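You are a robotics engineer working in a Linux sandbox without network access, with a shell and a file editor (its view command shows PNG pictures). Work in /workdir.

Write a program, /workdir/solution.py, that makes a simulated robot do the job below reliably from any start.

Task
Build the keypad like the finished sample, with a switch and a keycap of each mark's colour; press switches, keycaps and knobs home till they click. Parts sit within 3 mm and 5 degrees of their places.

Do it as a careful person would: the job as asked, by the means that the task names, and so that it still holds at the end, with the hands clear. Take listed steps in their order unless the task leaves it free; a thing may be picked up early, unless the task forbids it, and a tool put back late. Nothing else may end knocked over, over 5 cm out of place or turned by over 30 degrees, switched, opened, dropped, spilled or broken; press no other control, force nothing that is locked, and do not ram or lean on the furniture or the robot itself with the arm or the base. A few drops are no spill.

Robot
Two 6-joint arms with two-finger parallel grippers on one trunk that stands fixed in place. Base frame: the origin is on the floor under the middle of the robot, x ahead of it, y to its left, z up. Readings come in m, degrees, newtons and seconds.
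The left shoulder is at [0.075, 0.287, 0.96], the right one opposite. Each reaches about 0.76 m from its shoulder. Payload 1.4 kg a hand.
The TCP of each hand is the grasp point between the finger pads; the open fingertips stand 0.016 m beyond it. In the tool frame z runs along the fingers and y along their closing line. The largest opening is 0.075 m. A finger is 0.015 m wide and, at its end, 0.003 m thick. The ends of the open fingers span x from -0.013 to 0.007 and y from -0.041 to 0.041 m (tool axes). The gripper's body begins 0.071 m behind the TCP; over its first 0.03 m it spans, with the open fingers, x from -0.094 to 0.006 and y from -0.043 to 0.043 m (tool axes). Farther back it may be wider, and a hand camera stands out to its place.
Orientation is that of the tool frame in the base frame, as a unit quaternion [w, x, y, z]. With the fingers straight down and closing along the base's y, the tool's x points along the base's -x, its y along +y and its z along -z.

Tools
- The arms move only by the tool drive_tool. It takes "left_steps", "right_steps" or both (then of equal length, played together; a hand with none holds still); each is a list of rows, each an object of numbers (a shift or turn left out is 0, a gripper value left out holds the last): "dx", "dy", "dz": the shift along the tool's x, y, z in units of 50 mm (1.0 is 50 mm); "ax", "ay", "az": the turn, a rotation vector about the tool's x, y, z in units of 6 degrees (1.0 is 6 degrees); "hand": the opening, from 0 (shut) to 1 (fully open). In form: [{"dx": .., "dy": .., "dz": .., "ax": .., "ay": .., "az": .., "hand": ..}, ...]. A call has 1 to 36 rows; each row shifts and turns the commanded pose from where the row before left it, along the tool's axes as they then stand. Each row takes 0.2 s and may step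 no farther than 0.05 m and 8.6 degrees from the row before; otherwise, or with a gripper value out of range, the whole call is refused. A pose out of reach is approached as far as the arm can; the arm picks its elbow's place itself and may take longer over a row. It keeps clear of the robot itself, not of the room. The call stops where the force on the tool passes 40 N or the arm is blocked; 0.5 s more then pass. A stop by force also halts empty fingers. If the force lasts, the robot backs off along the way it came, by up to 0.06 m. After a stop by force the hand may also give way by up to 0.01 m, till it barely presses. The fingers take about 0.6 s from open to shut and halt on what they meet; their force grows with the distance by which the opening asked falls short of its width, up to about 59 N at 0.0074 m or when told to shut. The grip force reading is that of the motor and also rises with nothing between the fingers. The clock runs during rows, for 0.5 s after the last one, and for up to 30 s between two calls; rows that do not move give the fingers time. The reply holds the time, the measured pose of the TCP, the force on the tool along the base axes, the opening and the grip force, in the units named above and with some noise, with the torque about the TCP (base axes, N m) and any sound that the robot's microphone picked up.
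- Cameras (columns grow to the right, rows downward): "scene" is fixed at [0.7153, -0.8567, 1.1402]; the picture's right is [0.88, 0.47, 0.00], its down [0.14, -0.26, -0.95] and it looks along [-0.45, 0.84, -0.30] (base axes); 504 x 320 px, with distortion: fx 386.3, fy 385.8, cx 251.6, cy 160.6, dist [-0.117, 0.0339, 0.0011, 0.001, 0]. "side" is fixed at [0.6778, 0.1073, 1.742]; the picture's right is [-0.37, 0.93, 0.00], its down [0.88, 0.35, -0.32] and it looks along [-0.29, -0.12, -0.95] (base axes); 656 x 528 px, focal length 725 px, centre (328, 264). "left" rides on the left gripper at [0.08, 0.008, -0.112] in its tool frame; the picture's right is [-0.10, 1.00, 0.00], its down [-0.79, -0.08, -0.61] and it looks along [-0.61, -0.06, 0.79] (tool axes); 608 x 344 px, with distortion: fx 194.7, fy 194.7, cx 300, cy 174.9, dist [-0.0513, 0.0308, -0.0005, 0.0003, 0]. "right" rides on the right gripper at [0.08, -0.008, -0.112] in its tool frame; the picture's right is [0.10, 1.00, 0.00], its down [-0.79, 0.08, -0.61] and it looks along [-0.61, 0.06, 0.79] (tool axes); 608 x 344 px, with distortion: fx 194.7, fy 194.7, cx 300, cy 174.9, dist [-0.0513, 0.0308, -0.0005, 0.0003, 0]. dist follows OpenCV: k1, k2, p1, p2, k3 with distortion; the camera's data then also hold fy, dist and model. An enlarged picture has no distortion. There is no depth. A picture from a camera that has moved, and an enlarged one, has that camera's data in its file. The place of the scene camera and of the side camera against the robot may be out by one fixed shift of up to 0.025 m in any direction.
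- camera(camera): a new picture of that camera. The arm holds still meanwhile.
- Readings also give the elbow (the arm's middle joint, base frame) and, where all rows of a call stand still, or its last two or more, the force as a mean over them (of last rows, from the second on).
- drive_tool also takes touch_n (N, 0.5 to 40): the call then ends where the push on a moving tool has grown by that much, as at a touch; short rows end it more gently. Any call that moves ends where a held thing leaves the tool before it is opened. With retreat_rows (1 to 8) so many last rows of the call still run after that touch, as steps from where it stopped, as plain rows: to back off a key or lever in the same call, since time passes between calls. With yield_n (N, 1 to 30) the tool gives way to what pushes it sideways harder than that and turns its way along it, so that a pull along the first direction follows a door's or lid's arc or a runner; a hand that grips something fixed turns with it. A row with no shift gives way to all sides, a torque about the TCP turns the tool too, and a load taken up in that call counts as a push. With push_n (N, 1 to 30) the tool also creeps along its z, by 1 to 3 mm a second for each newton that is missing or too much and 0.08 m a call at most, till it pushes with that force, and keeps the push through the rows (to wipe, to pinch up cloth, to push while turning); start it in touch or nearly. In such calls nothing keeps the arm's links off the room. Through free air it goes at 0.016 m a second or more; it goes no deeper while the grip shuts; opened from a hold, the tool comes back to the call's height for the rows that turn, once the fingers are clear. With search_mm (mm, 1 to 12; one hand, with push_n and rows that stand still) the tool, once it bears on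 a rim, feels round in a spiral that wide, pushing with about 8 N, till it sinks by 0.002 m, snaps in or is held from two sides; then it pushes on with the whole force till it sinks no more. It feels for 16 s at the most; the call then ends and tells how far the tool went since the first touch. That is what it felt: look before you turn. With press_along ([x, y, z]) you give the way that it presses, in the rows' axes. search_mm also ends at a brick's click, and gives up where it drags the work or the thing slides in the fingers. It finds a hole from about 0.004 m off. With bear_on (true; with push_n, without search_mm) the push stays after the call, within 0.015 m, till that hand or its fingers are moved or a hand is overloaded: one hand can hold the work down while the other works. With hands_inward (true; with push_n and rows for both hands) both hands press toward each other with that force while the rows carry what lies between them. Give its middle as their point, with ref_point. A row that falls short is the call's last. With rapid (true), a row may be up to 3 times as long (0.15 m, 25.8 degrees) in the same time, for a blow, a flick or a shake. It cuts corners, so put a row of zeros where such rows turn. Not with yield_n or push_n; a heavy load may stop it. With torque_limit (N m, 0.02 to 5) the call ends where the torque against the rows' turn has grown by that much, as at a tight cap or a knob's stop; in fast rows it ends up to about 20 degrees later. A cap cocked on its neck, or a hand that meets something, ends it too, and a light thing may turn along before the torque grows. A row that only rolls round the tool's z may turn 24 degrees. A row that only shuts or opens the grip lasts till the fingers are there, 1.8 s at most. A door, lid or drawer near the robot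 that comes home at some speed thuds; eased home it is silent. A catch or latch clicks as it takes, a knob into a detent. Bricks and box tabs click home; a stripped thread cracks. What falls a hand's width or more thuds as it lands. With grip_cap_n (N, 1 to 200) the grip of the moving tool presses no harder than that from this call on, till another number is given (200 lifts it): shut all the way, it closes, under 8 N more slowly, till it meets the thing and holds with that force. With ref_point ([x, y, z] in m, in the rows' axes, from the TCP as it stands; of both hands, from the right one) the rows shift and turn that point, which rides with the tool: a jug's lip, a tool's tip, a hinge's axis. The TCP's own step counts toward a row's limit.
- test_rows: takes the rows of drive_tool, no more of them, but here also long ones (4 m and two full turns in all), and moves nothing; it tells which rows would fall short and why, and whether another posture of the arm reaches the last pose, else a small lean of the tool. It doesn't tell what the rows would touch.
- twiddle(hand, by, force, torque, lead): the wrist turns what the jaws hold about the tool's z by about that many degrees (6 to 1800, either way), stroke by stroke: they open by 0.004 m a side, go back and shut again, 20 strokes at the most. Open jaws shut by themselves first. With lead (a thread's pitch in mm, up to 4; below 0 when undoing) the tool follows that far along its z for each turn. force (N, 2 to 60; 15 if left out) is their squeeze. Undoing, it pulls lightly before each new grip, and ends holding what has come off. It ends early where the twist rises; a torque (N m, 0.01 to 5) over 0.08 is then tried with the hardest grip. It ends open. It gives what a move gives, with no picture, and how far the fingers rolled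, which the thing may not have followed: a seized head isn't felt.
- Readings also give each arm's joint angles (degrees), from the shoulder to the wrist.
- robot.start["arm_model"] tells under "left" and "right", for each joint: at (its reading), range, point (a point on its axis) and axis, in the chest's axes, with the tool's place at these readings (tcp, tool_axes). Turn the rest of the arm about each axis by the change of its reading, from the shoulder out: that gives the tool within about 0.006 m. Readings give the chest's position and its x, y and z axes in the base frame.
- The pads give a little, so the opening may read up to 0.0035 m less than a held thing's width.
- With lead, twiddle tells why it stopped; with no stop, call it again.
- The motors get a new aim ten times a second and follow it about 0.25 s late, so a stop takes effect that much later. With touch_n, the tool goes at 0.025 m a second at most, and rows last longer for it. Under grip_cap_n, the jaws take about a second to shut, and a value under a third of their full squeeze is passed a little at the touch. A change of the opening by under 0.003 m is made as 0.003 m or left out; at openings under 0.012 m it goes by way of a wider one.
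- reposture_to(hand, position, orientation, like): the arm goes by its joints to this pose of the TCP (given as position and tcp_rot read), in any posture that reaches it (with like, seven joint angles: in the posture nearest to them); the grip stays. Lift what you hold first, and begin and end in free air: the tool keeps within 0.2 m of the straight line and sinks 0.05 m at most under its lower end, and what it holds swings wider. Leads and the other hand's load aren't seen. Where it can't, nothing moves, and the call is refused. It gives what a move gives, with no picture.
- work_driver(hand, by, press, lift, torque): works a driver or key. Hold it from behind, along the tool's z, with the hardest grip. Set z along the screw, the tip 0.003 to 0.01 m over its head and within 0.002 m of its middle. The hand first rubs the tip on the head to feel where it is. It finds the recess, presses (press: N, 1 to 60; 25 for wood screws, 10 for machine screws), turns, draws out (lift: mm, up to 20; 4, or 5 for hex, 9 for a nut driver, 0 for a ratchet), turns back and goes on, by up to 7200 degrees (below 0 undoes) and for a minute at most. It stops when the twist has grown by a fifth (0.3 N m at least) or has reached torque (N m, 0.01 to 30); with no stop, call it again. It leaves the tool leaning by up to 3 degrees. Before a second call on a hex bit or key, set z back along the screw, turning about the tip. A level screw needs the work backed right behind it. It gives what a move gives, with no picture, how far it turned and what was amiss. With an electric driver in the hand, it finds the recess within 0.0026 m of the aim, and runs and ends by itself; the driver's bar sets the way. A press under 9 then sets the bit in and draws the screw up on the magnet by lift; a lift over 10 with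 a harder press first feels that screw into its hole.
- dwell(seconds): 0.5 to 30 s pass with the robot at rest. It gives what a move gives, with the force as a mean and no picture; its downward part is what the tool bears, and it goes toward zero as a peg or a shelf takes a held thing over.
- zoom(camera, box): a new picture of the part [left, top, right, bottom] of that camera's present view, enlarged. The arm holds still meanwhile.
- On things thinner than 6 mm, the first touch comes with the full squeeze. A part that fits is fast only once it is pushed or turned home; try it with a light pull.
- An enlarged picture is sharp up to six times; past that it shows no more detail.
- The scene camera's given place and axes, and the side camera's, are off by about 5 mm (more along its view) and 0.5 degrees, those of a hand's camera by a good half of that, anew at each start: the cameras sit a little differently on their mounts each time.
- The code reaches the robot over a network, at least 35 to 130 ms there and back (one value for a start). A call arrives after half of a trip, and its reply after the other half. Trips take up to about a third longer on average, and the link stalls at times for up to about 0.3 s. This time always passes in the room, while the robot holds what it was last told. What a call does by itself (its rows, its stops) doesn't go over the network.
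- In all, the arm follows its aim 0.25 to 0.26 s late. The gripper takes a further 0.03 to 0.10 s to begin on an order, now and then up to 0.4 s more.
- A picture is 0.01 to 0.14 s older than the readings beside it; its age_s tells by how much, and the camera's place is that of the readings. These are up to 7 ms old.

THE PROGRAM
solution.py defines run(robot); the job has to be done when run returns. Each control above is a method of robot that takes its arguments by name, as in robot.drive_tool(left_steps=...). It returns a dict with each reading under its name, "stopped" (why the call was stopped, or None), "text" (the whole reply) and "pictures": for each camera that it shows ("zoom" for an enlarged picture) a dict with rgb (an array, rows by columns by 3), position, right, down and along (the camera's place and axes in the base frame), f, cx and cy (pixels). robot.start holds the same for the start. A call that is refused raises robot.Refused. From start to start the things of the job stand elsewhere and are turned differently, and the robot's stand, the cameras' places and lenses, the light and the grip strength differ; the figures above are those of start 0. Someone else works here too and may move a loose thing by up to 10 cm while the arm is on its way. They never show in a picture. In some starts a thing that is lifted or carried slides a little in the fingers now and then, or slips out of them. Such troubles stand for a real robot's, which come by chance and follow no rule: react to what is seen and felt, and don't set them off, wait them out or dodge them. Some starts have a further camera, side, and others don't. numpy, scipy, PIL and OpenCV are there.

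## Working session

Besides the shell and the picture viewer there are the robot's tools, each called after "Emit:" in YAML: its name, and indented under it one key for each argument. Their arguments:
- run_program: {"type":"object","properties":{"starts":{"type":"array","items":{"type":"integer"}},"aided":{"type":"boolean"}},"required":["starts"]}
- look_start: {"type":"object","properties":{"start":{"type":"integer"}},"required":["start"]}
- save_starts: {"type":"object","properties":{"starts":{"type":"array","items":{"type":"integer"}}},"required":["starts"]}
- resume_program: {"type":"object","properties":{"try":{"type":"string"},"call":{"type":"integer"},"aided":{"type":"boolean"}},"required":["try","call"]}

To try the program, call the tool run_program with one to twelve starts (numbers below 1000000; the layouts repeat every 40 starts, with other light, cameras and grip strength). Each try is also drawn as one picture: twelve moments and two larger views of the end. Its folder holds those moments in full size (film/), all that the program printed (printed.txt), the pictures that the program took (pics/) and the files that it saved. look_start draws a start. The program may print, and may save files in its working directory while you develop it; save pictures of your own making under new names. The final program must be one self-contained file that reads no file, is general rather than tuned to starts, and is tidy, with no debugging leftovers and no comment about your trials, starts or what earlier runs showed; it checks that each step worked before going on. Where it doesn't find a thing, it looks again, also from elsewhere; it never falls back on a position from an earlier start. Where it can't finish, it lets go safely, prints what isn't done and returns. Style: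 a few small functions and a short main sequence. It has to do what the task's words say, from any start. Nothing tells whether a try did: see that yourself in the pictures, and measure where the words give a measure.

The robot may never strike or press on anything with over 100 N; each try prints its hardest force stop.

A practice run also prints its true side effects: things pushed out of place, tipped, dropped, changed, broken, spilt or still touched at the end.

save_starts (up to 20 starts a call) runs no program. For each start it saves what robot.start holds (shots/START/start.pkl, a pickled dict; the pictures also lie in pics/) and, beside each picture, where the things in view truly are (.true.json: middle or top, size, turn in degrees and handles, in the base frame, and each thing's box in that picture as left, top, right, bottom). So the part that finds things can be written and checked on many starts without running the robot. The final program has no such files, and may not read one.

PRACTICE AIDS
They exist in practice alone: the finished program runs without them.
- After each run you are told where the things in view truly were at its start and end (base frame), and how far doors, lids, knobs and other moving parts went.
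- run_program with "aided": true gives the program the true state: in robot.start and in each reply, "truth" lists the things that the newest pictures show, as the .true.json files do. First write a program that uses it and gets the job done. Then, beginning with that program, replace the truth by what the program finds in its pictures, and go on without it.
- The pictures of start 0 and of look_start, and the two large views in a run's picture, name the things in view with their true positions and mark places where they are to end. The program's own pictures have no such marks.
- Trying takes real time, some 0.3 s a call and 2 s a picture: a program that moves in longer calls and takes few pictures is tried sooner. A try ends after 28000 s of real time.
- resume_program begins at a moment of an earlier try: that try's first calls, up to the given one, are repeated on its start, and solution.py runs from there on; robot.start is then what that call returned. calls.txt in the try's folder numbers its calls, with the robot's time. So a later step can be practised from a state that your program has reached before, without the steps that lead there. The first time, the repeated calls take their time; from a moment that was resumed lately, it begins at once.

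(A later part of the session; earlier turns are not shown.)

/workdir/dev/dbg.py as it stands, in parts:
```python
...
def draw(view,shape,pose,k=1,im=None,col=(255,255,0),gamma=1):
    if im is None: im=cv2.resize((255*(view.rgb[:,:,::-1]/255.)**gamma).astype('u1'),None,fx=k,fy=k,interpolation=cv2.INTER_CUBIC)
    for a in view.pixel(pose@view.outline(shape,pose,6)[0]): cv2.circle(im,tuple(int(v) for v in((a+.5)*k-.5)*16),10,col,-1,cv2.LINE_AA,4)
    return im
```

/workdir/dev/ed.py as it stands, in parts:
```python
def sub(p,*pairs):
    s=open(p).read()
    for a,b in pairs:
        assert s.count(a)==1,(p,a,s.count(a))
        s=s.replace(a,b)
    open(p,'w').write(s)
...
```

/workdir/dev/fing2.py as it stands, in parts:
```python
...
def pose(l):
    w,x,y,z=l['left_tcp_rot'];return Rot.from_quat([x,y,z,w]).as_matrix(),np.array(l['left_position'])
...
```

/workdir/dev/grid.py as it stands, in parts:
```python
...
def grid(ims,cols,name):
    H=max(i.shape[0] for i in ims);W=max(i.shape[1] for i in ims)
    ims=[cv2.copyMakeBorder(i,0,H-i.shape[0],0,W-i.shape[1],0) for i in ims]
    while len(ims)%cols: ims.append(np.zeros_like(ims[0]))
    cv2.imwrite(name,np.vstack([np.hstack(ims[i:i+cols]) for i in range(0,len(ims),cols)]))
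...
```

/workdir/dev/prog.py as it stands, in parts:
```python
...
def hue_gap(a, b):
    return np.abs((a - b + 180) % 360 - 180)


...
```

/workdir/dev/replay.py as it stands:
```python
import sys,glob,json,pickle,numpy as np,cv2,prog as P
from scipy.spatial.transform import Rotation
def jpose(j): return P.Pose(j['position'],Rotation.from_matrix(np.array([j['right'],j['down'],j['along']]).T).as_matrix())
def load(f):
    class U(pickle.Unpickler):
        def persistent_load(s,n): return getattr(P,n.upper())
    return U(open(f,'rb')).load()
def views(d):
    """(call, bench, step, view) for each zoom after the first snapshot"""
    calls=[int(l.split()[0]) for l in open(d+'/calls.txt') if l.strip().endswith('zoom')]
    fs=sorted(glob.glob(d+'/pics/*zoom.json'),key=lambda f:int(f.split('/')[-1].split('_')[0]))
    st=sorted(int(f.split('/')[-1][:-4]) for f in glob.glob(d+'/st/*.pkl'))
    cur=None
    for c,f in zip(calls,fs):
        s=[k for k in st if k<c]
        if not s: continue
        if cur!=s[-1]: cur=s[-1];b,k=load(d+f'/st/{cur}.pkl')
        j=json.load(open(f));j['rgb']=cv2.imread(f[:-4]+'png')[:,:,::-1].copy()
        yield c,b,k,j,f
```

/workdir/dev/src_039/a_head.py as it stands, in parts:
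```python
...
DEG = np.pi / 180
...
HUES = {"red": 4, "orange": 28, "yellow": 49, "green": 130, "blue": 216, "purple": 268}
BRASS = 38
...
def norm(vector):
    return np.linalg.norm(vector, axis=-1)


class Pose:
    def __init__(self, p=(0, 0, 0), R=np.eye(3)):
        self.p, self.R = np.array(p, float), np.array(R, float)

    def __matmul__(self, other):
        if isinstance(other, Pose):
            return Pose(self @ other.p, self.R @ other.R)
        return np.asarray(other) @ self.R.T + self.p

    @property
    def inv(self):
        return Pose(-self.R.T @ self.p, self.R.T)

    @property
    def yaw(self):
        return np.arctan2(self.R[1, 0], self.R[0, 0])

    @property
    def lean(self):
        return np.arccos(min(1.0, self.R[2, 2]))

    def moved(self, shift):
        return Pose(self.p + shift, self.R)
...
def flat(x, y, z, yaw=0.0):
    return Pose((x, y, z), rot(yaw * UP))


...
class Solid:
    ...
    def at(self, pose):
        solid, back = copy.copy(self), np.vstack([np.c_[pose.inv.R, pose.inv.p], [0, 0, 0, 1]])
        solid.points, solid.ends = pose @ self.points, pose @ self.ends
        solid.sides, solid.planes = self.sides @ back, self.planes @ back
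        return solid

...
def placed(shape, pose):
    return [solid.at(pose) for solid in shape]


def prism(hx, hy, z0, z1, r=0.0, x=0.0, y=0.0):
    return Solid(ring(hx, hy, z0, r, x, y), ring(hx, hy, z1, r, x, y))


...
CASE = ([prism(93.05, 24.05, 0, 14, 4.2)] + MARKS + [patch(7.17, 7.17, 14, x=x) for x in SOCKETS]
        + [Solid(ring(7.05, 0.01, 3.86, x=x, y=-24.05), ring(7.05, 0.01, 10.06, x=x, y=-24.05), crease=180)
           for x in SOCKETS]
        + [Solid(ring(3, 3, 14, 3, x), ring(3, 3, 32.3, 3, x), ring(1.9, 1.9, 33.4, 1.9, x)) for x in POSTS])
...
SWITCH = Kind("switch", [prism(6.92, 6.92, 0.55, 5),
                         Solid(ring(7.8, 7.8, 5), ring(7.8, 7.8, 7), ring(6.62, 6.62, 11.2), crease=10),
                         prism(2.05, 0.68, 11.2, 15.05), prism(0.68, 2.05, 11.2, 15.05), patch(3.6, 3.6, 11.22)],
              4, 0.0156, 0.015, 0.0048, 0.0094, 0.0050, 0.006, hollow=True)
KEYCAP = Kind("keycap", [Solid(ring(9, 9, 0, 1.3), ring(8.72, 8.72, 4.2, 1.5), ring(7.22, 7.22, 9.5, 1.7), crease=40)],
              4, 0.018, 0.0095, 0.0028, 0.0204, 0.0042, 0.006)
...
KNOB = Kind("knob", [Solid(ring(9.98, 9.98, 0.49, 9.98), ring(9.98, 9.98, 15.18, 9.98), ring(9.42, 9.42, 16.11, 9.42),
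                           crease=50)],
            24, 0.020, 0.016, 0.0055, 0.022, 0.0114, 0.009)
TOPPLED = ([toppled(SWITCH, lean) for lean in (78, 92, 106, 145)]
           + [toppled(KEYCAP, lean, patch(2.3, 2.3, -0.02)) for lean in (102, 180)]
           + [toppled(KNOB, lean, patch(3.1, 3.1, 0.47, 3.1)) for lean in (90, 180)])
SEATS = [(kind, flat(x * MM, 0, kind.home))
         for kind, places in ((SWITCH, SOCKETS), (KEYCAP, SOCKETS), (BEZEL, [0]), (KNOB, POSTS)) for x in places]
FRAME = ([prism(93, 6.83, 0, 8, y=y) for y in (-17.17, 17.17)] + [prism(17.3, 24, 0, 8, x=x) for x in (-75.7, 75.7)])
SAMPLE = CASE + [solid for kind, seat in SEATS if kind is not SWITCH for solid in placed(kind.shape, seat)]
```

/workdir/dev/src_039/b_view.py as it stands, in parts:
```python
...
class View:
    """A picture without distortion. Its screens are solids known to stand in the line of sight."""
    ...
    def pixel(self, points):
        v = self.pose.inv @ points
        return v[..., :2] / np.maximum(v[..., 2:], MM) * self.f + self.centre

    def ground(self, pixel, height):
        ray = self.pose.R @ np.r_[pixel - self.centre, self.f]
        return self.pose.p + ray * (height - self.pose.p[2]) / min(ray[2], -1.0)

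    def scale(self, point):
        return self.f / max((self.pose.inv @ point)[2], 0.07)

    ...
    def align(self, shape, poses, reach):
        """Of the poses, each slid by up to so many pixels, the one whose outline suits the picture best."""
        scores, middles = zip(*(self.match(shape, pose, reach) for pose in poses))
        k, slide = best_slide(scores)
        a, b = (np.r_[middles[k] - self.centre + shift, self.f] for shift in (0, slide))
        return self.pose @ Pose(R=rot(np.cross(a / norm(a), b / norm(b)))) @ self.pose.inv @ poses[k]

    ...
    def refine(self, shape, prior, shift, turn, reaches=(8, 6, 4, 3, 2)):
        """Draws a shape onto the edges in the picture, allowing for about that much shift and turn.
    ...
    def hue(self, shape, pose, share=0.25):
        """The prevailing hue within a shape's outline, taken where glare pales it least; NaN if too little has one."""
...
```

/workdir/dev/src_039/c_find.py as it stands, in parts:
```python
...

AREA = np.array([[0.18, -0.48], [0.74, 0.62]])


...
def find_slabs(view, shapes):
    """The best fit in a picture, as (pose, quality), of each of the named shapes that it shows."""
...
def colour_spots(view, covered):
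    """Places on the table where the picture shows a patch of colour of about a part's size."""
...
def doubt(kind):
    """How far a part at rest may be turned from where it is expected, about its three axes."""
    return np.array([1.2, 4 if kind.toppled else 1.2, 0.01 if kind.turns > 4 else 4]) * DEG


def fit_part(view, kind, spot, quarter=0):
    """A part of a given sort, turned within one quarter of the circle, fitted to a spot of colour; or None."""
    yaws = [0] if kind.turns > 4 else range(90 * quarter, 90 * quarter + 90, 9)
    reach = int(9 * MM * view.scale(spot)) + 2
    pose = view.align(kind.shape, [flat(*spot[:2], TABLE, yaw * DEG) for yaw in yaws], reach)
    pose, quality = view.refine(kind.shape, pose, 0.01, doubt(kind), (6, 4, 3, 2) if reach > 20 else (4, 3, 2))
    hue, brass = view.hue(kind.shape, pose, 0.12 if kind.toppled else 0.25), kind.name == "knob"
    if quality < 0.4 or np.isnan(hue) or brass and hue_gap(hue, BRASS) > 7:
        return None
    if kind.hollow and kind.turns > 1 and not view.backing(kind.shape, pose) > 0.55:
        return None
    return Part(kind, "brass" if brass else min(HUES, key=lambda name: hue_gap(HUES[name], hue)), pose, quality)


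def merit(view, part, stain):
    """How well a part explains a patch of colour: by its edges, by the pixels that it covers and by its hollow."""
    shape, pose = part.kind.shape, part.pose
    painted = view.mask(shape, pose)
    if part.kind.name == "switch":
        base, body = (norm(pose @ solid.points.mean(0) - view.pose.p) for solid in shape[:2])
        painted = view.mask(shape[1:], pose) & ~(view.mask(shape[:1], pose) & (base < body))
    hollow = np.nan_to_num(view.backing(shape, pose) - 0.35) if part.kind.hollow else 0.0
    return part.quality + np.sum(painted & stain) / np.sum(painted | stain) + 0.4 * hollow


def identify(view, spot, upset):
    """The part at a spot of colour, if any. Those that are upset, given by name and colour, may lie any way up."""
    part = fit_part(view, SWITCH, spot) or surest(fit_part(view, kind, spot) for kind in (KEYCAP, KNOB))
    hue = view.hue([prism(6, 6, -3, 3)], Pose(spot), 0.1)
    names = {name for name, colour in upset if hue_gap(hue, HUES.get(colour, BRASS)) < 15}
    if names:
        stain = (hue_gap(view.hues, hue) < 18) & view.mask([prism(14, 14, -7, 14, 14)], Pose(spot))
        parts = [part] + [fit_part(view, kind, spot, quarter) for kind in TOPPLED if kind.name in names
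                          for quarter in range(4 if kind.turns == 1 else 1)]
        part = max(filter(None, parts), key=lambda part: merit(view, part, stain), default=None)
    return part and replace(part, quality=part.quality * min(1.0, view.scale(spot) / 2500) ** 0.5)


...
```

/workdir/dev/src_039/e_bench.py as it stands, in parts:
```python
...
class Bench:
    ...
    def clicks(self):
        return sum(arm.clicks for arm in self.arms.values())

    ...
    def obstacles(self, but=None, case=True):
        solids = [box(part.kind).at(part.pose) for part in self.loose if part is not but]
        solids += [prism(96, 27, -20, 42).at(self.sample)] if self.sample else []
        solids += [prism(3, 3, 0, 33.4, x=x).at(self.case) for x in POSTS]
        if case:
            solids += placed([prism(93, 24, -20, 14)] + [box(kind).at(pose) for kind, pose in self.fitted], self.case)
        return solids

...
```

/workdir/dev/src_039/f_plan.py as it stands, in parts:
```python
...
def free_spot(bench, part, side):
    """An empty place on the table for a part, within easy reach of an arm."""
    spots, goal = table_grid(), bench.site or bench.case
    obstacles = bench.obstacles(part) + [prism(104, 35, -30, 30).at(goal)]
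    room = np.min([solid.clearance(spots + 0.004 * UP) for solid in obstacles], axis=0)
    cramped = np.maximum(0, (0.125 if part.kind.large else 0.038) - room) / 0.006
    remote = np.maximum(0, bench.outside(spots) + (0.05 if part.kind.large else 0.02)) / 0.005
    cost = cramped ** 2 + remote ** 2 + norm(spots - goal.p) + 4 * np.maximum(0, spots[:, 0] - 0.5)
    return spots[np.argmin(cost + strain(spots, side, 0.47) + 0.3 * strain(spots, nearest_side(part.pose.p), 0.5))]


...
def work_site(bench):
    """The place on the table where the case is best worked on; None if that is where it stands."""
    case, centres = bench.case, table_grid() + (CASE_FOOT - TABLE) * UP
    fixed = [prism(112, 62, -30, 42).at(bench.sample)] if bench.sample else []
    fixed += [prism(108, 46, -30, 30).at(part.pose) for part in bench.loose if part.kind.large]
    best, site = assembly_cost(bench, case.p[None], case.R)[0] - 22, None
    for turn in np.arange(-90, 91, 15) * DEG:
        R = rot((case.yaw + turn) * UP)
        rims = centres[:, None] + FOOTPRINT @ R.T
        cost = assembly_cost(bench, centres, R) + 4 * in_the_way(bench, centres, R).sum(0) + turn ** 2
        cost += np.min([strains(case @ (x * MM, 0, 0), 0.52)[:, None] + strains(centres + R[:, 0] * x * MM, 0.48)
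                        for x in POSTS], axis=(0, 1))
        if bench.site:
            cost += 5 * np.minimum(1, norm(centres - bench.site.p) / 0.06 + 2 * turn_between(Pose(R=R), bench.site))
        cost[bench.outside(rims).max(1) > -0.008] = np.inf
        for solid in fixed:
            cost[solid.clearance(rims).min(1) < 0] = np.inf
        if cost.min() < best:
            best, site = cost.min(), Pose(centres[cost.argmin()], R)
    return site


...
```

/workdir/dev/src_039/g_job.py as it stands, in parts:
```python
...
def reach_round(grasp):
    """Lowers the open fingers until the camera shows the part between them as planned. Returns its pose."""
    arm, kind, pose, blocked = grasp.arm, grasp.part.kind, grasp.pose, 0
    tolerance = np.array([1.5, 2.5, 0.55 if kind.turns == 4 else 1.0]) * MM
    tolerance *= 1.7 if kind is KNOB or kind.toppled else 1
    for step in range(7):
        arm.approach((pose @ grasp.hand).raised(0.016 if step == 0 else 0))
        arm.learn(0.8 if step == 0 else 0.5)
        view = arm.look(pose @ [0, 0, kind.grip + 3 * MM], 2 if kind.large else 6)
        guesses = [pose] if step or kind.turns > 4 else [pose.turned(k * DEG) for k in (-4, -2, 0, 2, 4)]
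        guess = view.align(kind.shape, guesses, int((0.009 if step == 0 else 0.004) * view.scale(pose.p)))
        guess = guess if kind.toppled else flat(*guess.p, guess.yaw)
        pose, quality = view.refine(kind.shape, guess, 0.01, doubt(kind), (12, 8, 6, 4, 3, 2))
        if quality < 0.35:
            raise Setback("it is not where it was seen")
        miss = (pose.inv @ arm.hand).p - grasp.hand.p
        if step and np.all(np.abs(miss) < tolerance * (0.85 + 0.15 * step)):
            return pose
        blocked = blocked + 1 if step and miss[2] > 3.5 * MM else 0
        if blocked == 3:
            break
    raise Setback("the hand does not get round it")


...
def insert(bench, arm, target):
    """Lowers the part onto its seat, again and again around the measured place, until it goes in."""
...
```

View /workdir/view/g.png

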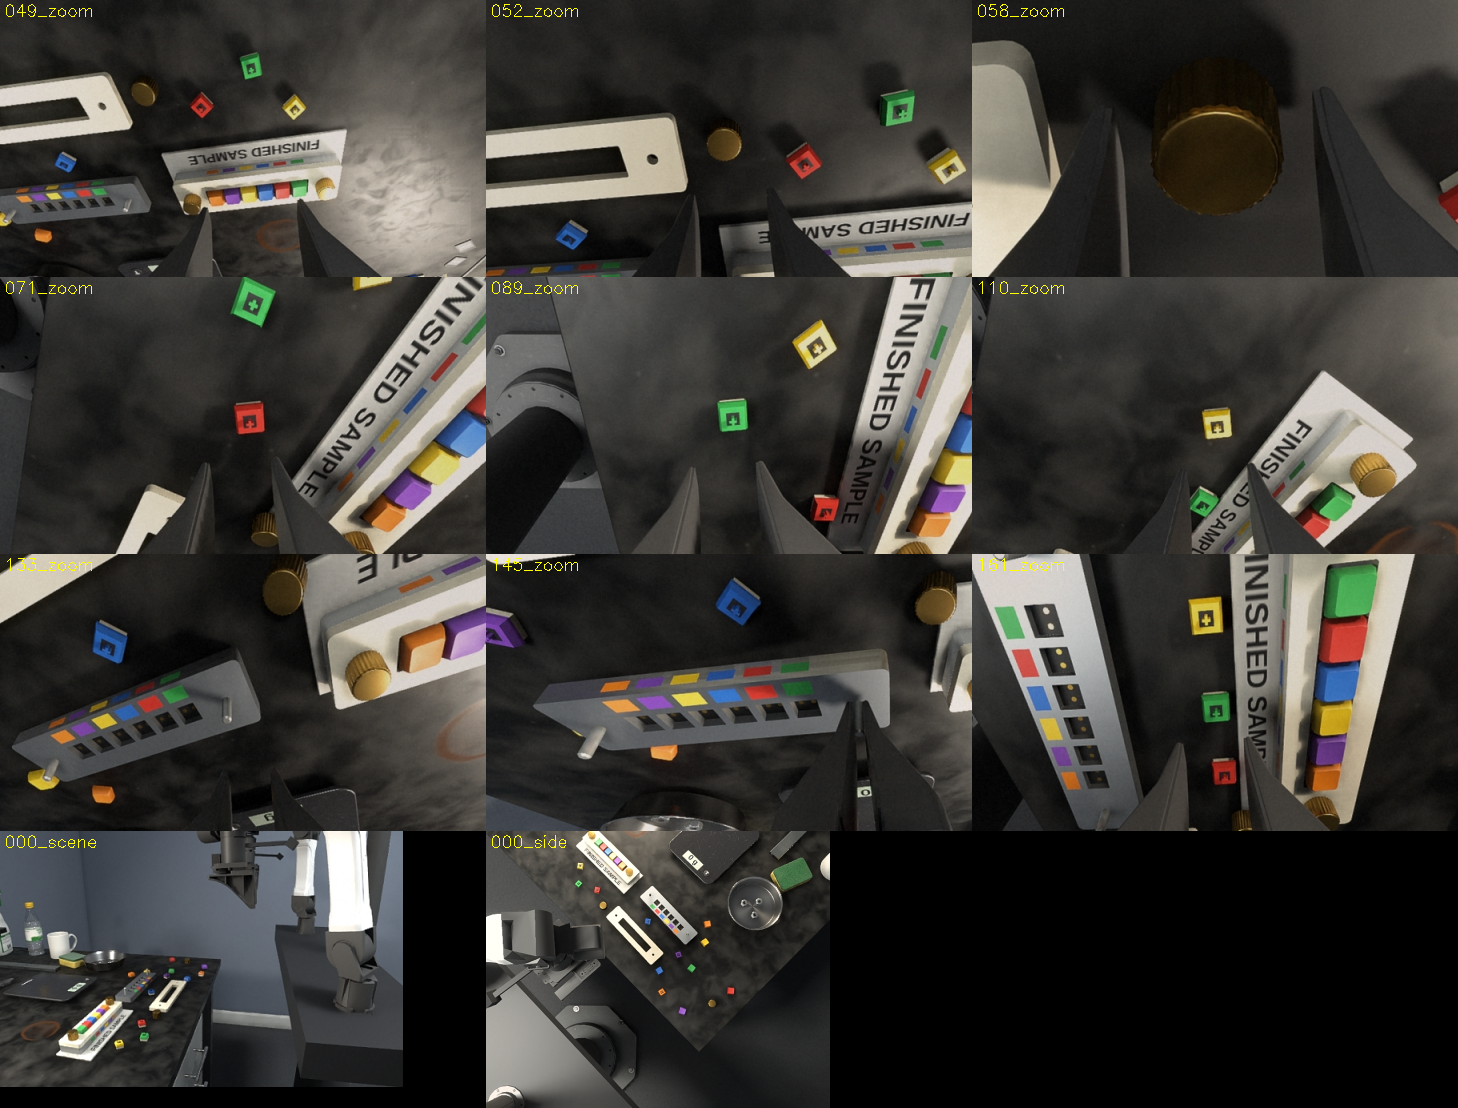

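```bash
cd /workdir/dev; cat dbg.py; cat grid.py | head -20; grep -h '^case' ../runs/03[89]*/log.txt | cut -c1-230; cat t20.py | head -30
```

```text
import cv2,numpy as np
def draw(view,shape,pose,k=1,im=None,col=(255,255,0),gamma=1):
    if im is None: im=cv2.resize((255*(view.rgb[:,:,::-1]/255.)**gamma).astype('u1'),None,fx=k,fy=k,interpolation=cv2.INTER_CUBIC)
    for a in view.pixel(pose@view.outline(shape,pose,6)[0]): cv2.circle(im,tuple(int(v) for v in((a+.5)*k-.5)*16),10,col,-1,cv2.LINE_AA,4)
    return im
import cv2,glob,numpy as np,sys
def grid(ims,cols,name):
    H=max(i.shape[0] for i in ims);W=max(i.shape[1] for i in ims)
    ims=[cv2.copyMakeBorder(i,0,H-i.shape[0],0,W-i.shape[1],0) for i in ims]
    while len(ims)%cols: ims.append(np.zeros_like(ims[0]))
    cv2.imwrite(name,np.vstack([np.hstack(ims[i:i+cols]) for i in range(0,len(ims),cols)]))
if __name__=='__main__':
    run=sys.argv[1];cols=int(sys.argv[2]);sel=sys.argv[3:]
    fs=[f for f in sorted(glob.glob(f'/workdir/runs/{run}*/pics/*.png')) if '/000_' not in f]
    fs.sort(key=lambda f:int(f.split('/')[-1].split('_')[0]))
    num=lambda f:int(f.split('/')[-1].split('_')[0])
    if sel:
        keep=[]
        for s in sel:
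            a,_,b=s.partition('-');keep+=list(range(int(a),int(b or a)+1))
        fs=[f for f in fs if num(f) in keep]
    ims=[]
    for f in fs:
        im=cv2.imread(f);cv2.putText(im,f.split('/')[-1][:-4],(4,16),0,0.55,(0,255,255),1);ims.append(im)
    grid(ims,cols,'/workdir/view/g.png');print(len(ims))
case <[531.3  89.2 749.4] [-0.2  0.2 89.8]> {'case': np.float64(0.8435229063034058), 'sample': np.float64(0.8534819483757019)} sample <[575.4 310.9 754.6] [-0.1  0.  89.7]> ['green', 'red', 'blue', 'yellow', 'purple', 'orange']
case <[516.7  58.5 748.6] [ -1.2   1.8 -86.4]> {'case': np.float64(0.7794597744941711), 'sample': np.float64(0.814304530620575)} sample <[531.3 317.  759.2] [ 0.1  1.1 92.6]> ['green', 'red', 'blue', 'yellow', 'purple', 'orange']
case <[495.9  74.5 752.3] [  0.1   1.  -91.3]> {'case': np.float64(0.7857122421264648), 'sample': np.float64(0.7721136212348938)} sample <[525.5 309.3 756.8] [ -0.1   0.4 -89.7]> ['green', 'red', 'blue', 'yellow', 'purple', 'orang
case <[369.2  97.2 751.4] [ -0.    0.2 -89.1]> {'case': np.float64(0.8493552207946777), 'sample': np.float64(0.7036896287952578)} sample <[426.4 359.6 754. ] [ 0.   0.  90.6]> ['green', 'red', 'blue', 'yellow', 'purple', 'orange']
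case <[540.2  31.5 747.3] [ -0.3   0.3 -88.3]> {'case': np.float64(0.8478185534477234), 'sample': np.float64(0.8805621266365051)} sample <[577.4 304.1 751.8] [ 0.1 -0.2 87.2]> ['green', 'red', 'blue', 'yellow', 'purple', 'orange']
case <[489.   73.  754.4] [  0.    0.  -89.2]> {'case': np.float64(0.8362497687339783), 'sample': np.float64(0.7876071929931641)} sample <[479.8 309.6 759.5] [  0.3   0.  -90.6]> ['green', 'red', 'blue', 'yellow', 'purple', 'orang
case <[ 507.7 -170.3  756.6] [   0.    -0.  -102.6]> {'case': np.float64(0.8350608348846436), 'sample': np.float64(0.7608038549746541)} sample <[474.7 215.8 752.7] [ 0.   0.  91.7]> ['green', 'red', 'blue', 'yellow', 'purple', 'or
case <[468.   42.9 755.2] [-0.  -0.  82.5]> {'case': np.float64(0.9162383675575256), 'sample': np.float64(0.6777694925617139)} sample <[428.7 289.9 754. ] [ -1.   -0.8 -91.7]> ['green', 'red', 'blue', 'yellow', 'purple', 'orange']
case <[518.1 -24.4 756.8] [  0.   -0.  -89.9]> {'case': np.float64(0.8153714537620544), 'sample': np.float64(0.83757483959198)} sample <[523.7 208.7 756.4] [-0.  0. 90.]> ['green', 'red', 'blue', 'yellow', 'purple', 'orange']
case <[456.9 -87.5 757.5] [  0.  -0. -83.]> {'case': np.float64(0.8297075629234314), 'sample': np.float64(0.7944319248199463)} sample <[479.2 152.2 761.2] [  0.   -0.  -88.7]> ['green', 'red', 'blue', 'yellow', 'purple', 'orange']
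case <[531.3  89.2 749.3] [-0.2  0.2 89.7]> {'case': np.float64(0.8423227071762085), 'sample': np.float64(0.8598480820655823)} sample <[575.4 310.6 754.5] [  0.1  -0.  -90.3]> ['green', 'red', 'blue', 'yellow', 'purple', 'orange']
case <[516.5  58.6 748.5] [ -1.2   1.8 -86.4]> {'case': np.float64(0.7779152393341064), 'sample': np.float64(0.8081864714622498)} sample <[531.3 316.5 759.7] [ 0.1  1.1 92.5]> ['green', 'red', 'blue', 'yellow', 'purple', 'orange']
case <[540.2  31.4 747.3] [ -0.3   0.3 -88.4]> {'case': np.float64(0.851665198802948), 'sample': np.float64(0.8772732615470886)} sample <[577.  301.9 751.5] [  0.1   0.  -93.1]> ['green', 'red', 'blue', 'yellow', 'purple', 'orange
case <[ 507.6 -169.8  756.4] [   0.    -0.  -102.6]> {'case': np.float64(0.8402292132377625), 'sample': np.float64(0.7428143258332202)} sample <[474.7 215.6 752.9] [ -0.    0.  -88.2]> ['green', 'red', 'blue', 'yellow', 'purple', 
case <[518.4 -24.5 756.8] [  0.  -0. -90.]> {'case': np.float64(0.8210420608520508), 'sample': np.float64(0.8348814845085144)} sample <[523.5 209.  756.5] [ -0.  -0. -90.]> ['green', 'red', 'blue', 'yellow', 'purple', 'orange']
# replay the wide look of a knob step
import sys,json,cv2,numpy as np,glob,re
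import wrap,prog as P
from replay import jpose
from dbg import draw
from grid import grid
ims=[]
for run,step in [a.split(':') for a in sys.argv[1:]]:
    d=glob.glob('/workdir/runs/'+run)[0];L=open(d+'/log.txt').read()
    c0=int(re.search(f'step {step} call (\\d+)',L)[1]);b,k=wrap.restore(None,d+f'/st/{c0}.pkl')
    calls=[int(l.split()[0]) for l in open(d+'/calls.txt') if l.strip().endswith('zoom')]
    fs=sorted(glob.glob(d+'/pics/*zoom.json'),key=lambda f:int(f.split('/')[-1].split('_')[0]))
    for c,f in zip(calls,fs):
        j=json.load(open(f))
        if c>c0 and any(abs(j['f']/a.lens['f']-1.78)<.06 for a in b.arms.values()): break
    seg=L[L.index(f'step {step} call'):];seg=seg[:seg.index(' W case')];side=re.findall(r'knob (left|right)',seg)[-1]
    j['rgb']=cv2.imread(f[:-4]+'png')[:,:,::-1].copy();arm=b.arms[side]
    hand=arm.hand_at(jpose(j)@arm.mount.inv);v=P.View(j,hand@arm.mount,P.placed(P.fingers(.0186),hand))
    tilt=np.arccos(-hand.R[2,2]);v.screens+=P.placed(P.KNOB.shape,hand@P.hand_on(P.KNOB,tilt).inv)
    v.fits=[];pose,q=b.track_case(v,.032,8)
    print(run,step,c,'prior',b.case,'->',pose,f'q{q:.2f} lean {pose.lean/P.DEG:.1f}',[(round(x[2],2),round(x[1].lean/P.DEG,1)) for x in v.fits])
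    ims.append(draw(v,b.keypad,pose,col=(255,255,0),gamma=.75))
grid(ims,2,'/workdir/view/g.png')
```

```bash
cd /workdir/dev; cat > t21.py <<'EOF'
import sys,json,cv2,numpy as np
import wrap,prog as P
from replay import jpose
from dbg import draw
from grid import grid
d='/workdir/runs/040_start6011/pics/'
def view(n):
    j=json.load(open(d+f'{n}_zoom.json'));j['rgb']=cv2.imread(d+f'{n}_zoom.png')[:,:,::-1].copy()
    v=P.View(j,jpose(j));v.fits=[];return v
v=view('803');pose,q=P.find_slabs(v,{'sample':P.SAMPLE})['sample'];print(pose,q)
for px in [(311,452-346),(605-0,406-346),(318,535-346)]:
    ray=v.pose.R@np.r_[np.array(px)-v.centre,v.f];o=pose.inv@v.pose.p;r=pose.R.T@ray
    print((o+r*(-0.002-o[2])/r[2])*1000)
ims=[]
for n,px in [('797',(310,170)),('854',(303,250)),('860',(328,240)),('800',(306,140)),('803',(295,115)),('838',(287,213)),('794',(284,198)),('843',(293,180)),('851',(277,196))]:
    v=view(n);spot=v.ground(np.array(px,float),P.TABLE+.007);k=P.KNOB
    g=v.align(k.shape,[P.flat(*spot[:2],P.TABLE)],int(9e-3*v.scale(spot))+2);g=P.flat(*g.p)
    o=[]
    for lean in (1.2,4,8):
        p,q=v.refine(k.shape,g,.01,np.array([lean,lean,.01])*P.DEG,(12,8,6,4,3,2) if v.f>1000 else (6,4,3,2));o.append(f'{q:.2f} lean {p.lean/P.DEG:.1f}')
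    print(n,o);ims.append(draw(v,k.shape,p,gamma=.6))
grid(ims,3,'/workdir/view/g.png')
EOF
python3 t21.py
```

```text
<[612.2 321.3 740.3] [  2.2  -4.9 -89.6]> 0.5142125487327576
[106.3 -57.9  -2. ]
[-114.4  -59.8   -2. ]
[107.6  22.5  -2. ]
797 ['0.25 lean 2.3', '0.24 lean 3.3', '0.27 lean 4.1']
854 ['0.33 lean 3.7', '0.33 lean 4.9', '0.32 lean 5.1']
860 ['0.26 lean 2.0', '0.27 lean 3.5', '0.27 lean 3.8']
800 ['0.37 lean 0.2', '0.44 lean 2.6', '0.43 lean 4.4']
803 ['0.46 lean 0.1', '0.52 lean 8.0', '0.66 lean 15.1']
838 ['0.33 lean 0.5', '0.29 lean 2.0', '0.30 lean 2.8']
794 ['0.60 lean 0.5', '0.77 lean 14.4', '0.76 lean 15.1']
843 ['0.48 lean 0.6', '0.79 lean 14.2', '0.80 lean 15.1']
851 ['0.47 lean 1.1', '0.50 lean 7.7', '0.55 lean 11.3']
```

```bash
cd /workdir/dev; python3 - <<'EOF'
from ed import *
sub('src/a_head.py',
("SAMPLE = CASE + [solid for kind, seat in SEATS if kind is not SWITCH for solid in placed(kind.shape, seat)]",
 "SAMPLE = CASE + [solid for kind, seat in SEATS if kind is not SWITCH for solid in placed(kind.shape, seat)]\nBOARD = prism(112, 62, -30, 42)  # room for the sample and the board beneath it, which juts out on one side"))
sub('src/f_plan.py',
("fixed = [prism(112, 62, -30, 42).at(bench.sample)] if bench.sample else []\n    fixed += [prism(108, 46, -30, 30).at(part.pose) for part in bench.loose if part.kind.large]",
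 "fixed = bench.board + [prism(108, 46, -30, 30).at(part.pose) for part in bench.loose if part.kind.large]"),
("obstacles = bench.obstacles(part) + [prism(104, 35, -30, 30).at(goal)]","obstacles = bench.obstacles(part) + bench.board + [prism(104, 35, -30, 30).at(goal)]"))
sub('src/e_bench.py',
("    @property\n    def clicks(self):","    @property\n    def board(self):\n        return [BOARD.at(self.sample)] if self.sample else []\n\n    @property\n    def clicks(self):"))
sub('src/c_find.py',
("AREA = np.array([[0.18, -0.48], [0.74, 0.62]])","AREA = np.array([[0.18, -0.48], [0.74, 0.62]])\nPROPPED = 8 * DEG  # a part that leans more than this has come to rest against something"),
("def fit_part(view, kind, spot, quarter=0):","def fit_part(view, kind, spot, quarter=0, propped=False):"),
("    pose, quality = view.refine(kind.shape, pose, 0.01, doubt(kind), (6, 4, 3, 2) if reach > 20 else (4, 3, 2))\n",
 "    sway = doubt(kind) + propped * np.array([PROPPED, PROPPED, 0])\n    pose, quality = view.refine(kind.shape, pose, 0.01, sway, (6, 4, 3, 2) if reach > 20 or propped else (4, 3, 2))\n"),
("    if quality < 0.4 or np.isnan(hue) or brass and hue_gap(hue, BRASS) > 7:","    if quality < 0.4 or np.isnan(hue) or brass and hue_gap(hue, BRASS) > 7 or propped and pose.lean < PROPPED:"),
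("    return part.quality + np.sum(painted & stain) / np.sum(painted | stain) + 0.4 * hollow","    return part.quality + np.sum(painted & stain) / np.sum(painted | stain) + 0.4 * hollow - 0.6 * pose.lean"),
("        part = max(filter(None, parts), key=lambda part: merit(view, part, stain), default=None)",
 "        parts += [fit_part(view, kind, spot, propped=True) for kind in (SWITCH, KEYCAP, KNOB) if kind.name in names]\n        part = max(filter(None, parts), key=lambda part: merit(view, part, stain), default=None)"))
sub('src/g_job.py',
("guess = guess if kind.toppled else flat(*guess.p, guess.yaw)","guess = guess if kind.toppled or grasp.pose.lean > PROPPED else flat(*guess.p, guess.yaw)"))
EOF
sh mk.sh; diff prog.py prog_039.py | head -70; ls ../runs/03[3-7]*/v*.pkl | wc -l; ls t*.py; grep -l "pkl" t1*.py
```

```text
221d220
< BOARD = prism(112, 62, -30, 42)  # room for the sample and the board beneath it, which juts out on one side
406d404
< PROPPED = 8 * DEG  # a part that leans more than this has come to rest against something
479c477
< def fit_part(view, kind, spot, quarter=0, propped=False):
---
> def fit_part(view, kind, spot, quarter=0):
484,485c482
<     sway = doubt(kind) + propped * np.array([PROPPED, PROPPED, 0])
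<     pose, quality = view.refine(kind.shape, pose, 0.01, sway, (6, 4, 3, 2) if reach > 20 or propped else (4, 3, 2))
---
>     pose, quality = view.refine(kind.shape, pose, 0.01, doubt(kind), (6, 4, 3, 2) if reach > 20 else (4, 3, 2))
487c484
<     if quality < 0.4 or np.isnan(hue) or brass and hue_gap(hue, BRASS) > 7 or propped and pose.lean < PROPPED:
---
>     if quality < 0.4 or np.isnan(hue) or brass and hue_gap(hue, BRASS) > 7:
502c499
<     return part.quality + np.sum(painted & stain) / np.sum(painted | stain) + 0.4 * hollow - 0.6 * pose.lean
---
>     return part.quality + np.sum(painted & stain) / np.sum(painted | stain) + 0.4 * hollow
514d510
<         parts += [fit_part(view, kind, spot, propped=True) for kind in (SWITCH, KEYCAP, KNOB) if kind.name in names]
828,831d823
<     def board(self):
<         return [BOARD.at(self.sample)] if self.sample else []
< 
<     @property
1149c1141
<     obstacles = bench.obstacles(part) + bench.board + [prism(104, 35, -30, 30).at(goal)]
---
>     obstacles = bench.obstacles(part) + [prism(104, 35, -30, 30).at(goal)]
1208c1200,1201
<     fixed = bench.board + [prism(108, 46, -30, 30).at(part.pose) for part in bench.loose if part.kind.large]
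---
>     fixed = [prism(112, 62, -30, 42).at(bench.sample)] if bench.sample else []
>     fixed += [prism(108, 46, -30, 30).at(part.pose) for part in bench.loose if part.kind.large]
1310c1303
<         guess = guess if kind.toppled or grasp.pose.lean > PROPPED else flat(*guess.p, guess.yaw)
---
>         guess = guess if kind.toppled else flat(*guess.p, guess.yaw)
164
t1.py
t10.py
t11.py
t12.py
t13.py
t14.py
t15.py
t16.py
t17.py
t18.py
t19.py
t2.py
t20.py
t21.py
t3.py
t4.py
t5.py
t6.py
t7.py
t8.py
t9.py
trk.py
t10.py
t12.py
t13.py
t14.py
t16.py
t17.py
t18.py
t19.py
```

```bash
cd /workdir/dev; cat > t22.py <<'EOF'
import sys,json,cv2,numpy as np,glob,pickle,importlib
import wrap,prog as P,prog_039 as Q
from replay import jpose
from dbg import draw
from grid import grid
def name(M,p): return None if p is None else (p.kind.name[:3]+(str(M.TOPPLED.index(p.kind)) if p.kind.toppled else '')+f' q{p.quality:.2f} l{p.pose.lean/P.DEG:.0f}')
ims=[];n=0
for f in sorted(glob.glob('/workdir/runs/03[3-8]*/v*.pkl')):
    rgb,fl,c,pose,screens,label=pickle.load(open(f,'rb'))
    res=[]
    for M in (Q,P):
        v=M.View({'rgb':rgb,'f':fl,'cx':c[0]+.5,'cy':c[1]+.5},M.Pose(pose.p,pose.R),screens)
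        spots=[s for s in M.colour_spots(v,np.zeros(rgb.shape[:2],bool)) if M.hue_gap(v.hue([M.prism(6,6,-3,3)],M.Pose(s),.1),M.HUES.get(label[1],M.BRASS))<15]
        spots=sorted(spots,key=lambda s:np.linalg.norm(v.pixel(s)-v.size/2))[:1]
        res.append(M.identify(v,spots[0],{label}) if spots else None)
    a,b=name(Q,res[0]),name(P,res[1]);n+=1
    if a!=b:
        print(f[14:],label,a,'->',b,flush=True)
        im=draw(v,res[1].kind.shape,res[1].pose,gamma=.7,k=1);x,y=v.pixel(res[1].pose.p).astype(int);im=cv2.copyMakeBorder(im,80,80,80,80,0)[y+20:y+140,x+20:x+140]
        im=cv2.resize(im,None,fx=2,fy=2);cv2.putText(im,f'{len(ims)} {b}',(2,14),0,.45,(0,255,255),1);ims.append(im)
print(n,len(ims))
if ims: grid(ims,6,'/workdir/view/g.png')
d='/workdir/runs/040_start6011/pics/'
for n,px in [('800',(306,140)),('803',(295,115)),('838',(287,213)),('840',(305,210)),('794',(284,198)),('843',(293,180)),('851',(277,196))]:
    j=json.load(open(d+f'{n}_zoom.json'));j['rgb']=cv2.imread(d+f'{n}_zoom.png')[:,:,::-1].copy();o=[]
    for M in (Q,P):
        p=jpose(j);v=M.View(j,M.Pose(p.p,p.R));o.append(name(M,M.identify(v,v.ground(np.array(px,float),P.TABLE+.007),{('knob','brass')})))
    print(n,o)
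EOF
timeout 570 python3 t22.py
```

```text
036_start2020/v065.pkl ('switch', 'red') swi0 q0.48 l6 -> swi1 q0.44 l2
036_start2020/v353.pkl ('switch', 'orange') key q0.47 l0 -> swi q0.73 l19
036_start2020/v407.pkl ('switch', 'orange') swi q0.41 l0 -> swi q0.59 l18
036_start3015/v052.pkl ('switch', 'red') swi0 q0.75 l10 -> swi1 q0.73 l5
036_start3015/v054.pkl ('switch', 'red') swi0 q0.86 l11 -> swi1 q0.86 l3
036_start3015/v058.pkl ('switch', 'red') swi2 q0.88 l17 -> swi1 q0.87 l3
036_start3015/v062.pkl ('switch', 'red') swi2 q0.88 l15 -> swi1 q0.88 l3
036_start3015/v370.pkl ('keycap', 'red') key q0.59 l1 -> key q0.88 l9
036_start3015/v468.pkl ('knob', 'brass') kno q0.58 l1 -> kno q0.76 l8
036_start3015/v470.pkl ('knob', 'brass') kno q0.58 l2 -> kno q0.78 l8
036_start3015/v476.pkl ('knob', 'brass') kno q0.52 l1 -> kno q0.74 l8
036_start3015/v484.pkl ('knob', 'brass') kno q0.62 l1 -> kno q0.77 l8
037_start4024/v024.pkl ('keycap', 'blue') key4 q0.37 l1 -> key q0.46 l11
182 13
800 ['kno6 q0.37 l4', 'kno6 q0.37 l4']
803 ['kno6 q0.33 l2', 'kno6 q0.33 l2']
838 ['kno6 q0.50 l0', 'kno6 q0.50 l0']
840 ['key q0.47 l1', 'key q0.47 l1']
794 ['kno q0.58 l0', 'kno q0.72 l15']
843 ['kno6 q0.53 l2', 'kno q0.72 l15']
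851 ['kno6 q0.44 l1', 'kno q0.53 l13']
```

View /workdir/view/g.png

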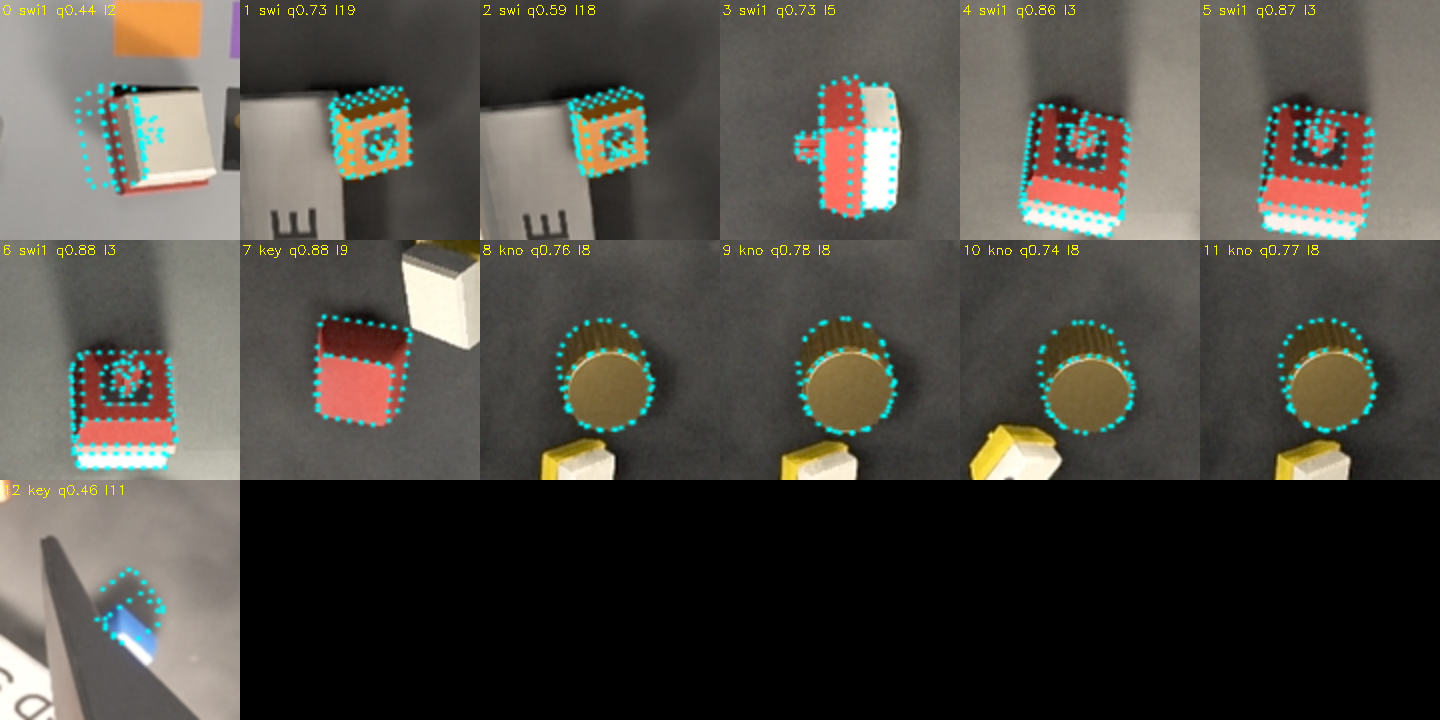

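```bash
cd /workdir/runs; grep -A3 -E 'v370_|v370 |v468 |v476 ' 036_start3015/log.txt | cut -c1-200; grep -A3 -E 'v353 |v407 ' 036_start2020/log.txt | cut -c1-200; grep skew 036_start3015/log.txt
```

```text
  scan v370 11 [(('keycap', 'red'), False, <[ 529.6 -206.5  747.1] [ 0.6  1.2 17.9]>, 0.59)]
  plan w18 red keycap right cost 3.2  tilt 20 from <[ 529.6 -206.5  747.1] [  1.4   0.5 107.9]> q0.59 to <[-28.6   0.   20.4] [  0.   0. 180.]> 
   take v371 q0.78 tip [-5.6  8.8 19.3] lean 9.6
   take v372 q0.44 tip [-1.4  4.2  0.1] lean 6.2
--
  scan v468 7 [(('knob', 'brass'), False, <[ 529.2 -203.4  745.2] [0.5 1.2 0. ]>, np.float64(0.58))]
  scan v469 8 [(('knob', 'brass'), False, <[ 538.7 -214.5  748.2] [-1.2  1.1 -0. ]>, np.float64(0.71)), (('knob', 'brass'), 6, <[ 405.2 -127.1  744.7] [  -6.6   -3.9 -160.8]>, np.float64(0.51))]
  scan v470 6 [(('knob', 'brass'), 6, <[ 405.2 -127.1  744.7] [  -6.6   -3.9 -160.8]>, np.float64(0.51)), (('knob', 'brass'), False, <[ 530.3 -203.6  745.4] [1.7 0.2 0.2]>, np.float64(0.58))]
  plan w20 brass knob right cost 0.0  tilt 0 from <[ 530.3 -203.6  745.4] [  1.2   1.4 -89.7]> q0.58 to <[-76.   0.  22.] [ 0.  0. 60.]> 
--
  scan v476 10 [(('knob', 'brass'), 6, <[ 405.2 -127.1  744.7] [  -6.6   -3.9 -160.8]>, np.float64(0.51)), (('knob', 'brass'), False, <[ 400.7 -161.3  763.2] [ 0.5 -0.1  0. ]>, np.float64(0.55)), (('k
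  scan v477 9 [(('knob', 'brass'), False, <[ 525.5 -206.2  746.7] [0.1 1.2 0.1]>, np.float64(0.52)), (('knob', 'brass'), False, <[ 417.1 -146.9  757. ] [-0.1  0.9  0.1]>, np.float64(0.54))]
  scan v478 9 [(('knob', 'brass'), 6, <[ 414.1 -169.5  755.1] [  -1.1   -1.1 -145.6]>, np.float64(0.58)), (('knob', 'brass'), 6, <[ 508.9 -201.   740.9] [  -4.6   -0.4 -132.3]>, np.float64(0.45))]
  plan w20 brass knob right cost 58.5 TOPPLED6 tilt 32 from <[ 414.1 -169.5  755.1] [  -1.1   -1.1 -145.6]> q0.58 to <[ 500.  -260.   756.1] [-40.6 -40.6 -83.2]> STOP-OVER
  scan v353 11 []
  scan v354 11 [(('switch', 'orange'), False, <[526.1 164.8 758.7] [ 0.9 -0.4  2.6]>, np.float64(0.52))]
  plan w16 orange switch left cost 8.2  tilt 20 from <[526.1 164.8 758.7] [ 0.9 -0.4  2.6]> q0.52 to <[47.6  0.   9.4] [0. 0. 0.]> 
   take v355 q0.50 tip [-2.6  0.8 22.1] lean 3.5
--
  scan v407 11 [(('switch', 'orange'), False, <[526.5 158.9 745.6] [ 0.3  0.  11.3]>, np.float64(0.41))]
  scan v408 12 [(('switch', 'orange'), 1, <[633.1 116.  745.9] [  8.5  -5.2 114.7]>, np.float64(0.46))]
  scan v409 11 []
  scan v410 11 []
left skew <[0. 0. 0.] [ 0.4 -2.4 -0.2]> mount <[  80.3    7.3 -110.2] [-28.5 -31.3  91.7]>
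right skew <[0. 0. 0.] [-1.6 -4.3  0.4]> mount <[  80.8   -6.  -111.7] [-30.6 -27.7  81.1]>
```

```bash
cd /workdir; cat > solution.py <<'EOF'
import sys; sys.path.insert(0,'/workdir/dev')
import wrap,prog as P,prog_039 as Q
wrap.ONLY=lambda kind,colour: kind.name=='knob'
P.free_spot=Q.free_spot
run=wrap.run
EOF
```

```text
(no output)
```

Emit:
run_program:
  starts: [6011]

```text
start 6011: the program ran to its end; ended at 502 s after 257 calls; force stops 0; side effects: none; picture: runs/041_start6011/film.png
truly, at the start (base frame, m): keypad case middle [0.575, 0.075, 0.768], turned -92.0 degrees; keypad bezel middle [0.469, 0.103, 0.754], turned -91.0 degrees; green key switch middle [0.458, 0.319, 0.758], turned -85.0 degrees; green keycap middle [0.516, -0.075, 0.755], turned 97.0 degrees; red key switch middle [0.483, 0.269, 0.758], turned 124.0 degrees; red keycap middle [0.549, -0.194, 0.755], turned 131.0 degrees; blue key switch middle [0.522, 0.104, 0.758], turned 127.0 degrees; blue keycap middle [0.448, -0.017, 0.755], turned 77.0 degrees; yellow key switch middle [0.497, 0.355, 0.758], turned -142.0 degrees; yellow keycap middle [0.595, -0.05, 0.755], turned 81.0 degrees; purple key switch middle [0.516, -0.023, 0.758], turned 153.0 degrees; purple keycap middle [0.415, -0.141, 0.755], turned -154.0 degrees; orange key switch middle [0.411, -0.064, 0.758], turned 79.0 degrees; orange keycap middle [0.636, -0.018, 0.755], turned 57.0 degrees; brass knob middle [0.464, 0.223, 0.758], turned -95.0 degrees; brass knob middle [0.486, -0.181, 0.758], turned -60.0 degrees
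truly, at the end (base frame, m): keypad case middle [0.442, 0.311, 0.768], turned -93.0 degrees; keypad bezel middle [0.469, 0.103, 0.754], turned -91.0 degrees; green key switch middle [0.523, 0.304, 0.758], turned -91.0 degrees; green keycap middle [0.516, -0.075, 0.755], turned 97.0 degrees; red key switch middle [0.523, 0.253, 0.758], turned 89.0 degrees; red keycap middle [0.549, -0.194, 0.755], turned 131.0 degrees; blue key switch middle [0.522, 0.104, 0.758], turned 127.0 degrees; blue keycap middle [0.448, -0.017, 0.755], turned 77.0 degrees; yellow key switch middle [0.521, 0.352, 0.758], turned 179.0 degrees; yellow keycap middle [0.595, -0.05, 0.755], turned 81.0 degrees; purple key switch middle [0.516, -0.023, 0.758], turned 153.0 degrees; purple keycap middle [0.415, -0.141, 0.755], turned -154.0 degrees; orange key switch middle [0.411, -0.064, 0.758], turned 79.0 degrees; orange keycap middle [0.636, -0.018, 0.755], turned 57.0 degrees; brass knob middle [0.437, 0.235, 0.782], turned 141.0 degrees; brass knob middle [0.446, 0.387, 0.782], turned -164.0 degrees
{'calls': 173, 'relay': 8, 'setbacks': {'brass knob: it is not where it was seen': 4, 'Not done: green switch': 1, 'Not done: red switch': 1, 'Not done: blue switch': 1, 'Not done: yellow switch': 1, 'Not done: purple switch': 1, 'Not done: orange switch': 1, 'Not done: green keycap': 1, 'Not done: red keycap': 1, 'Not done: blue keycap': 1, 'Not done: yellow keycap': 1, 'Not done: purple keycap': 1, 'Not done: orange keycap': 1, 'Not done: white bezel': 1}} real 330
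```

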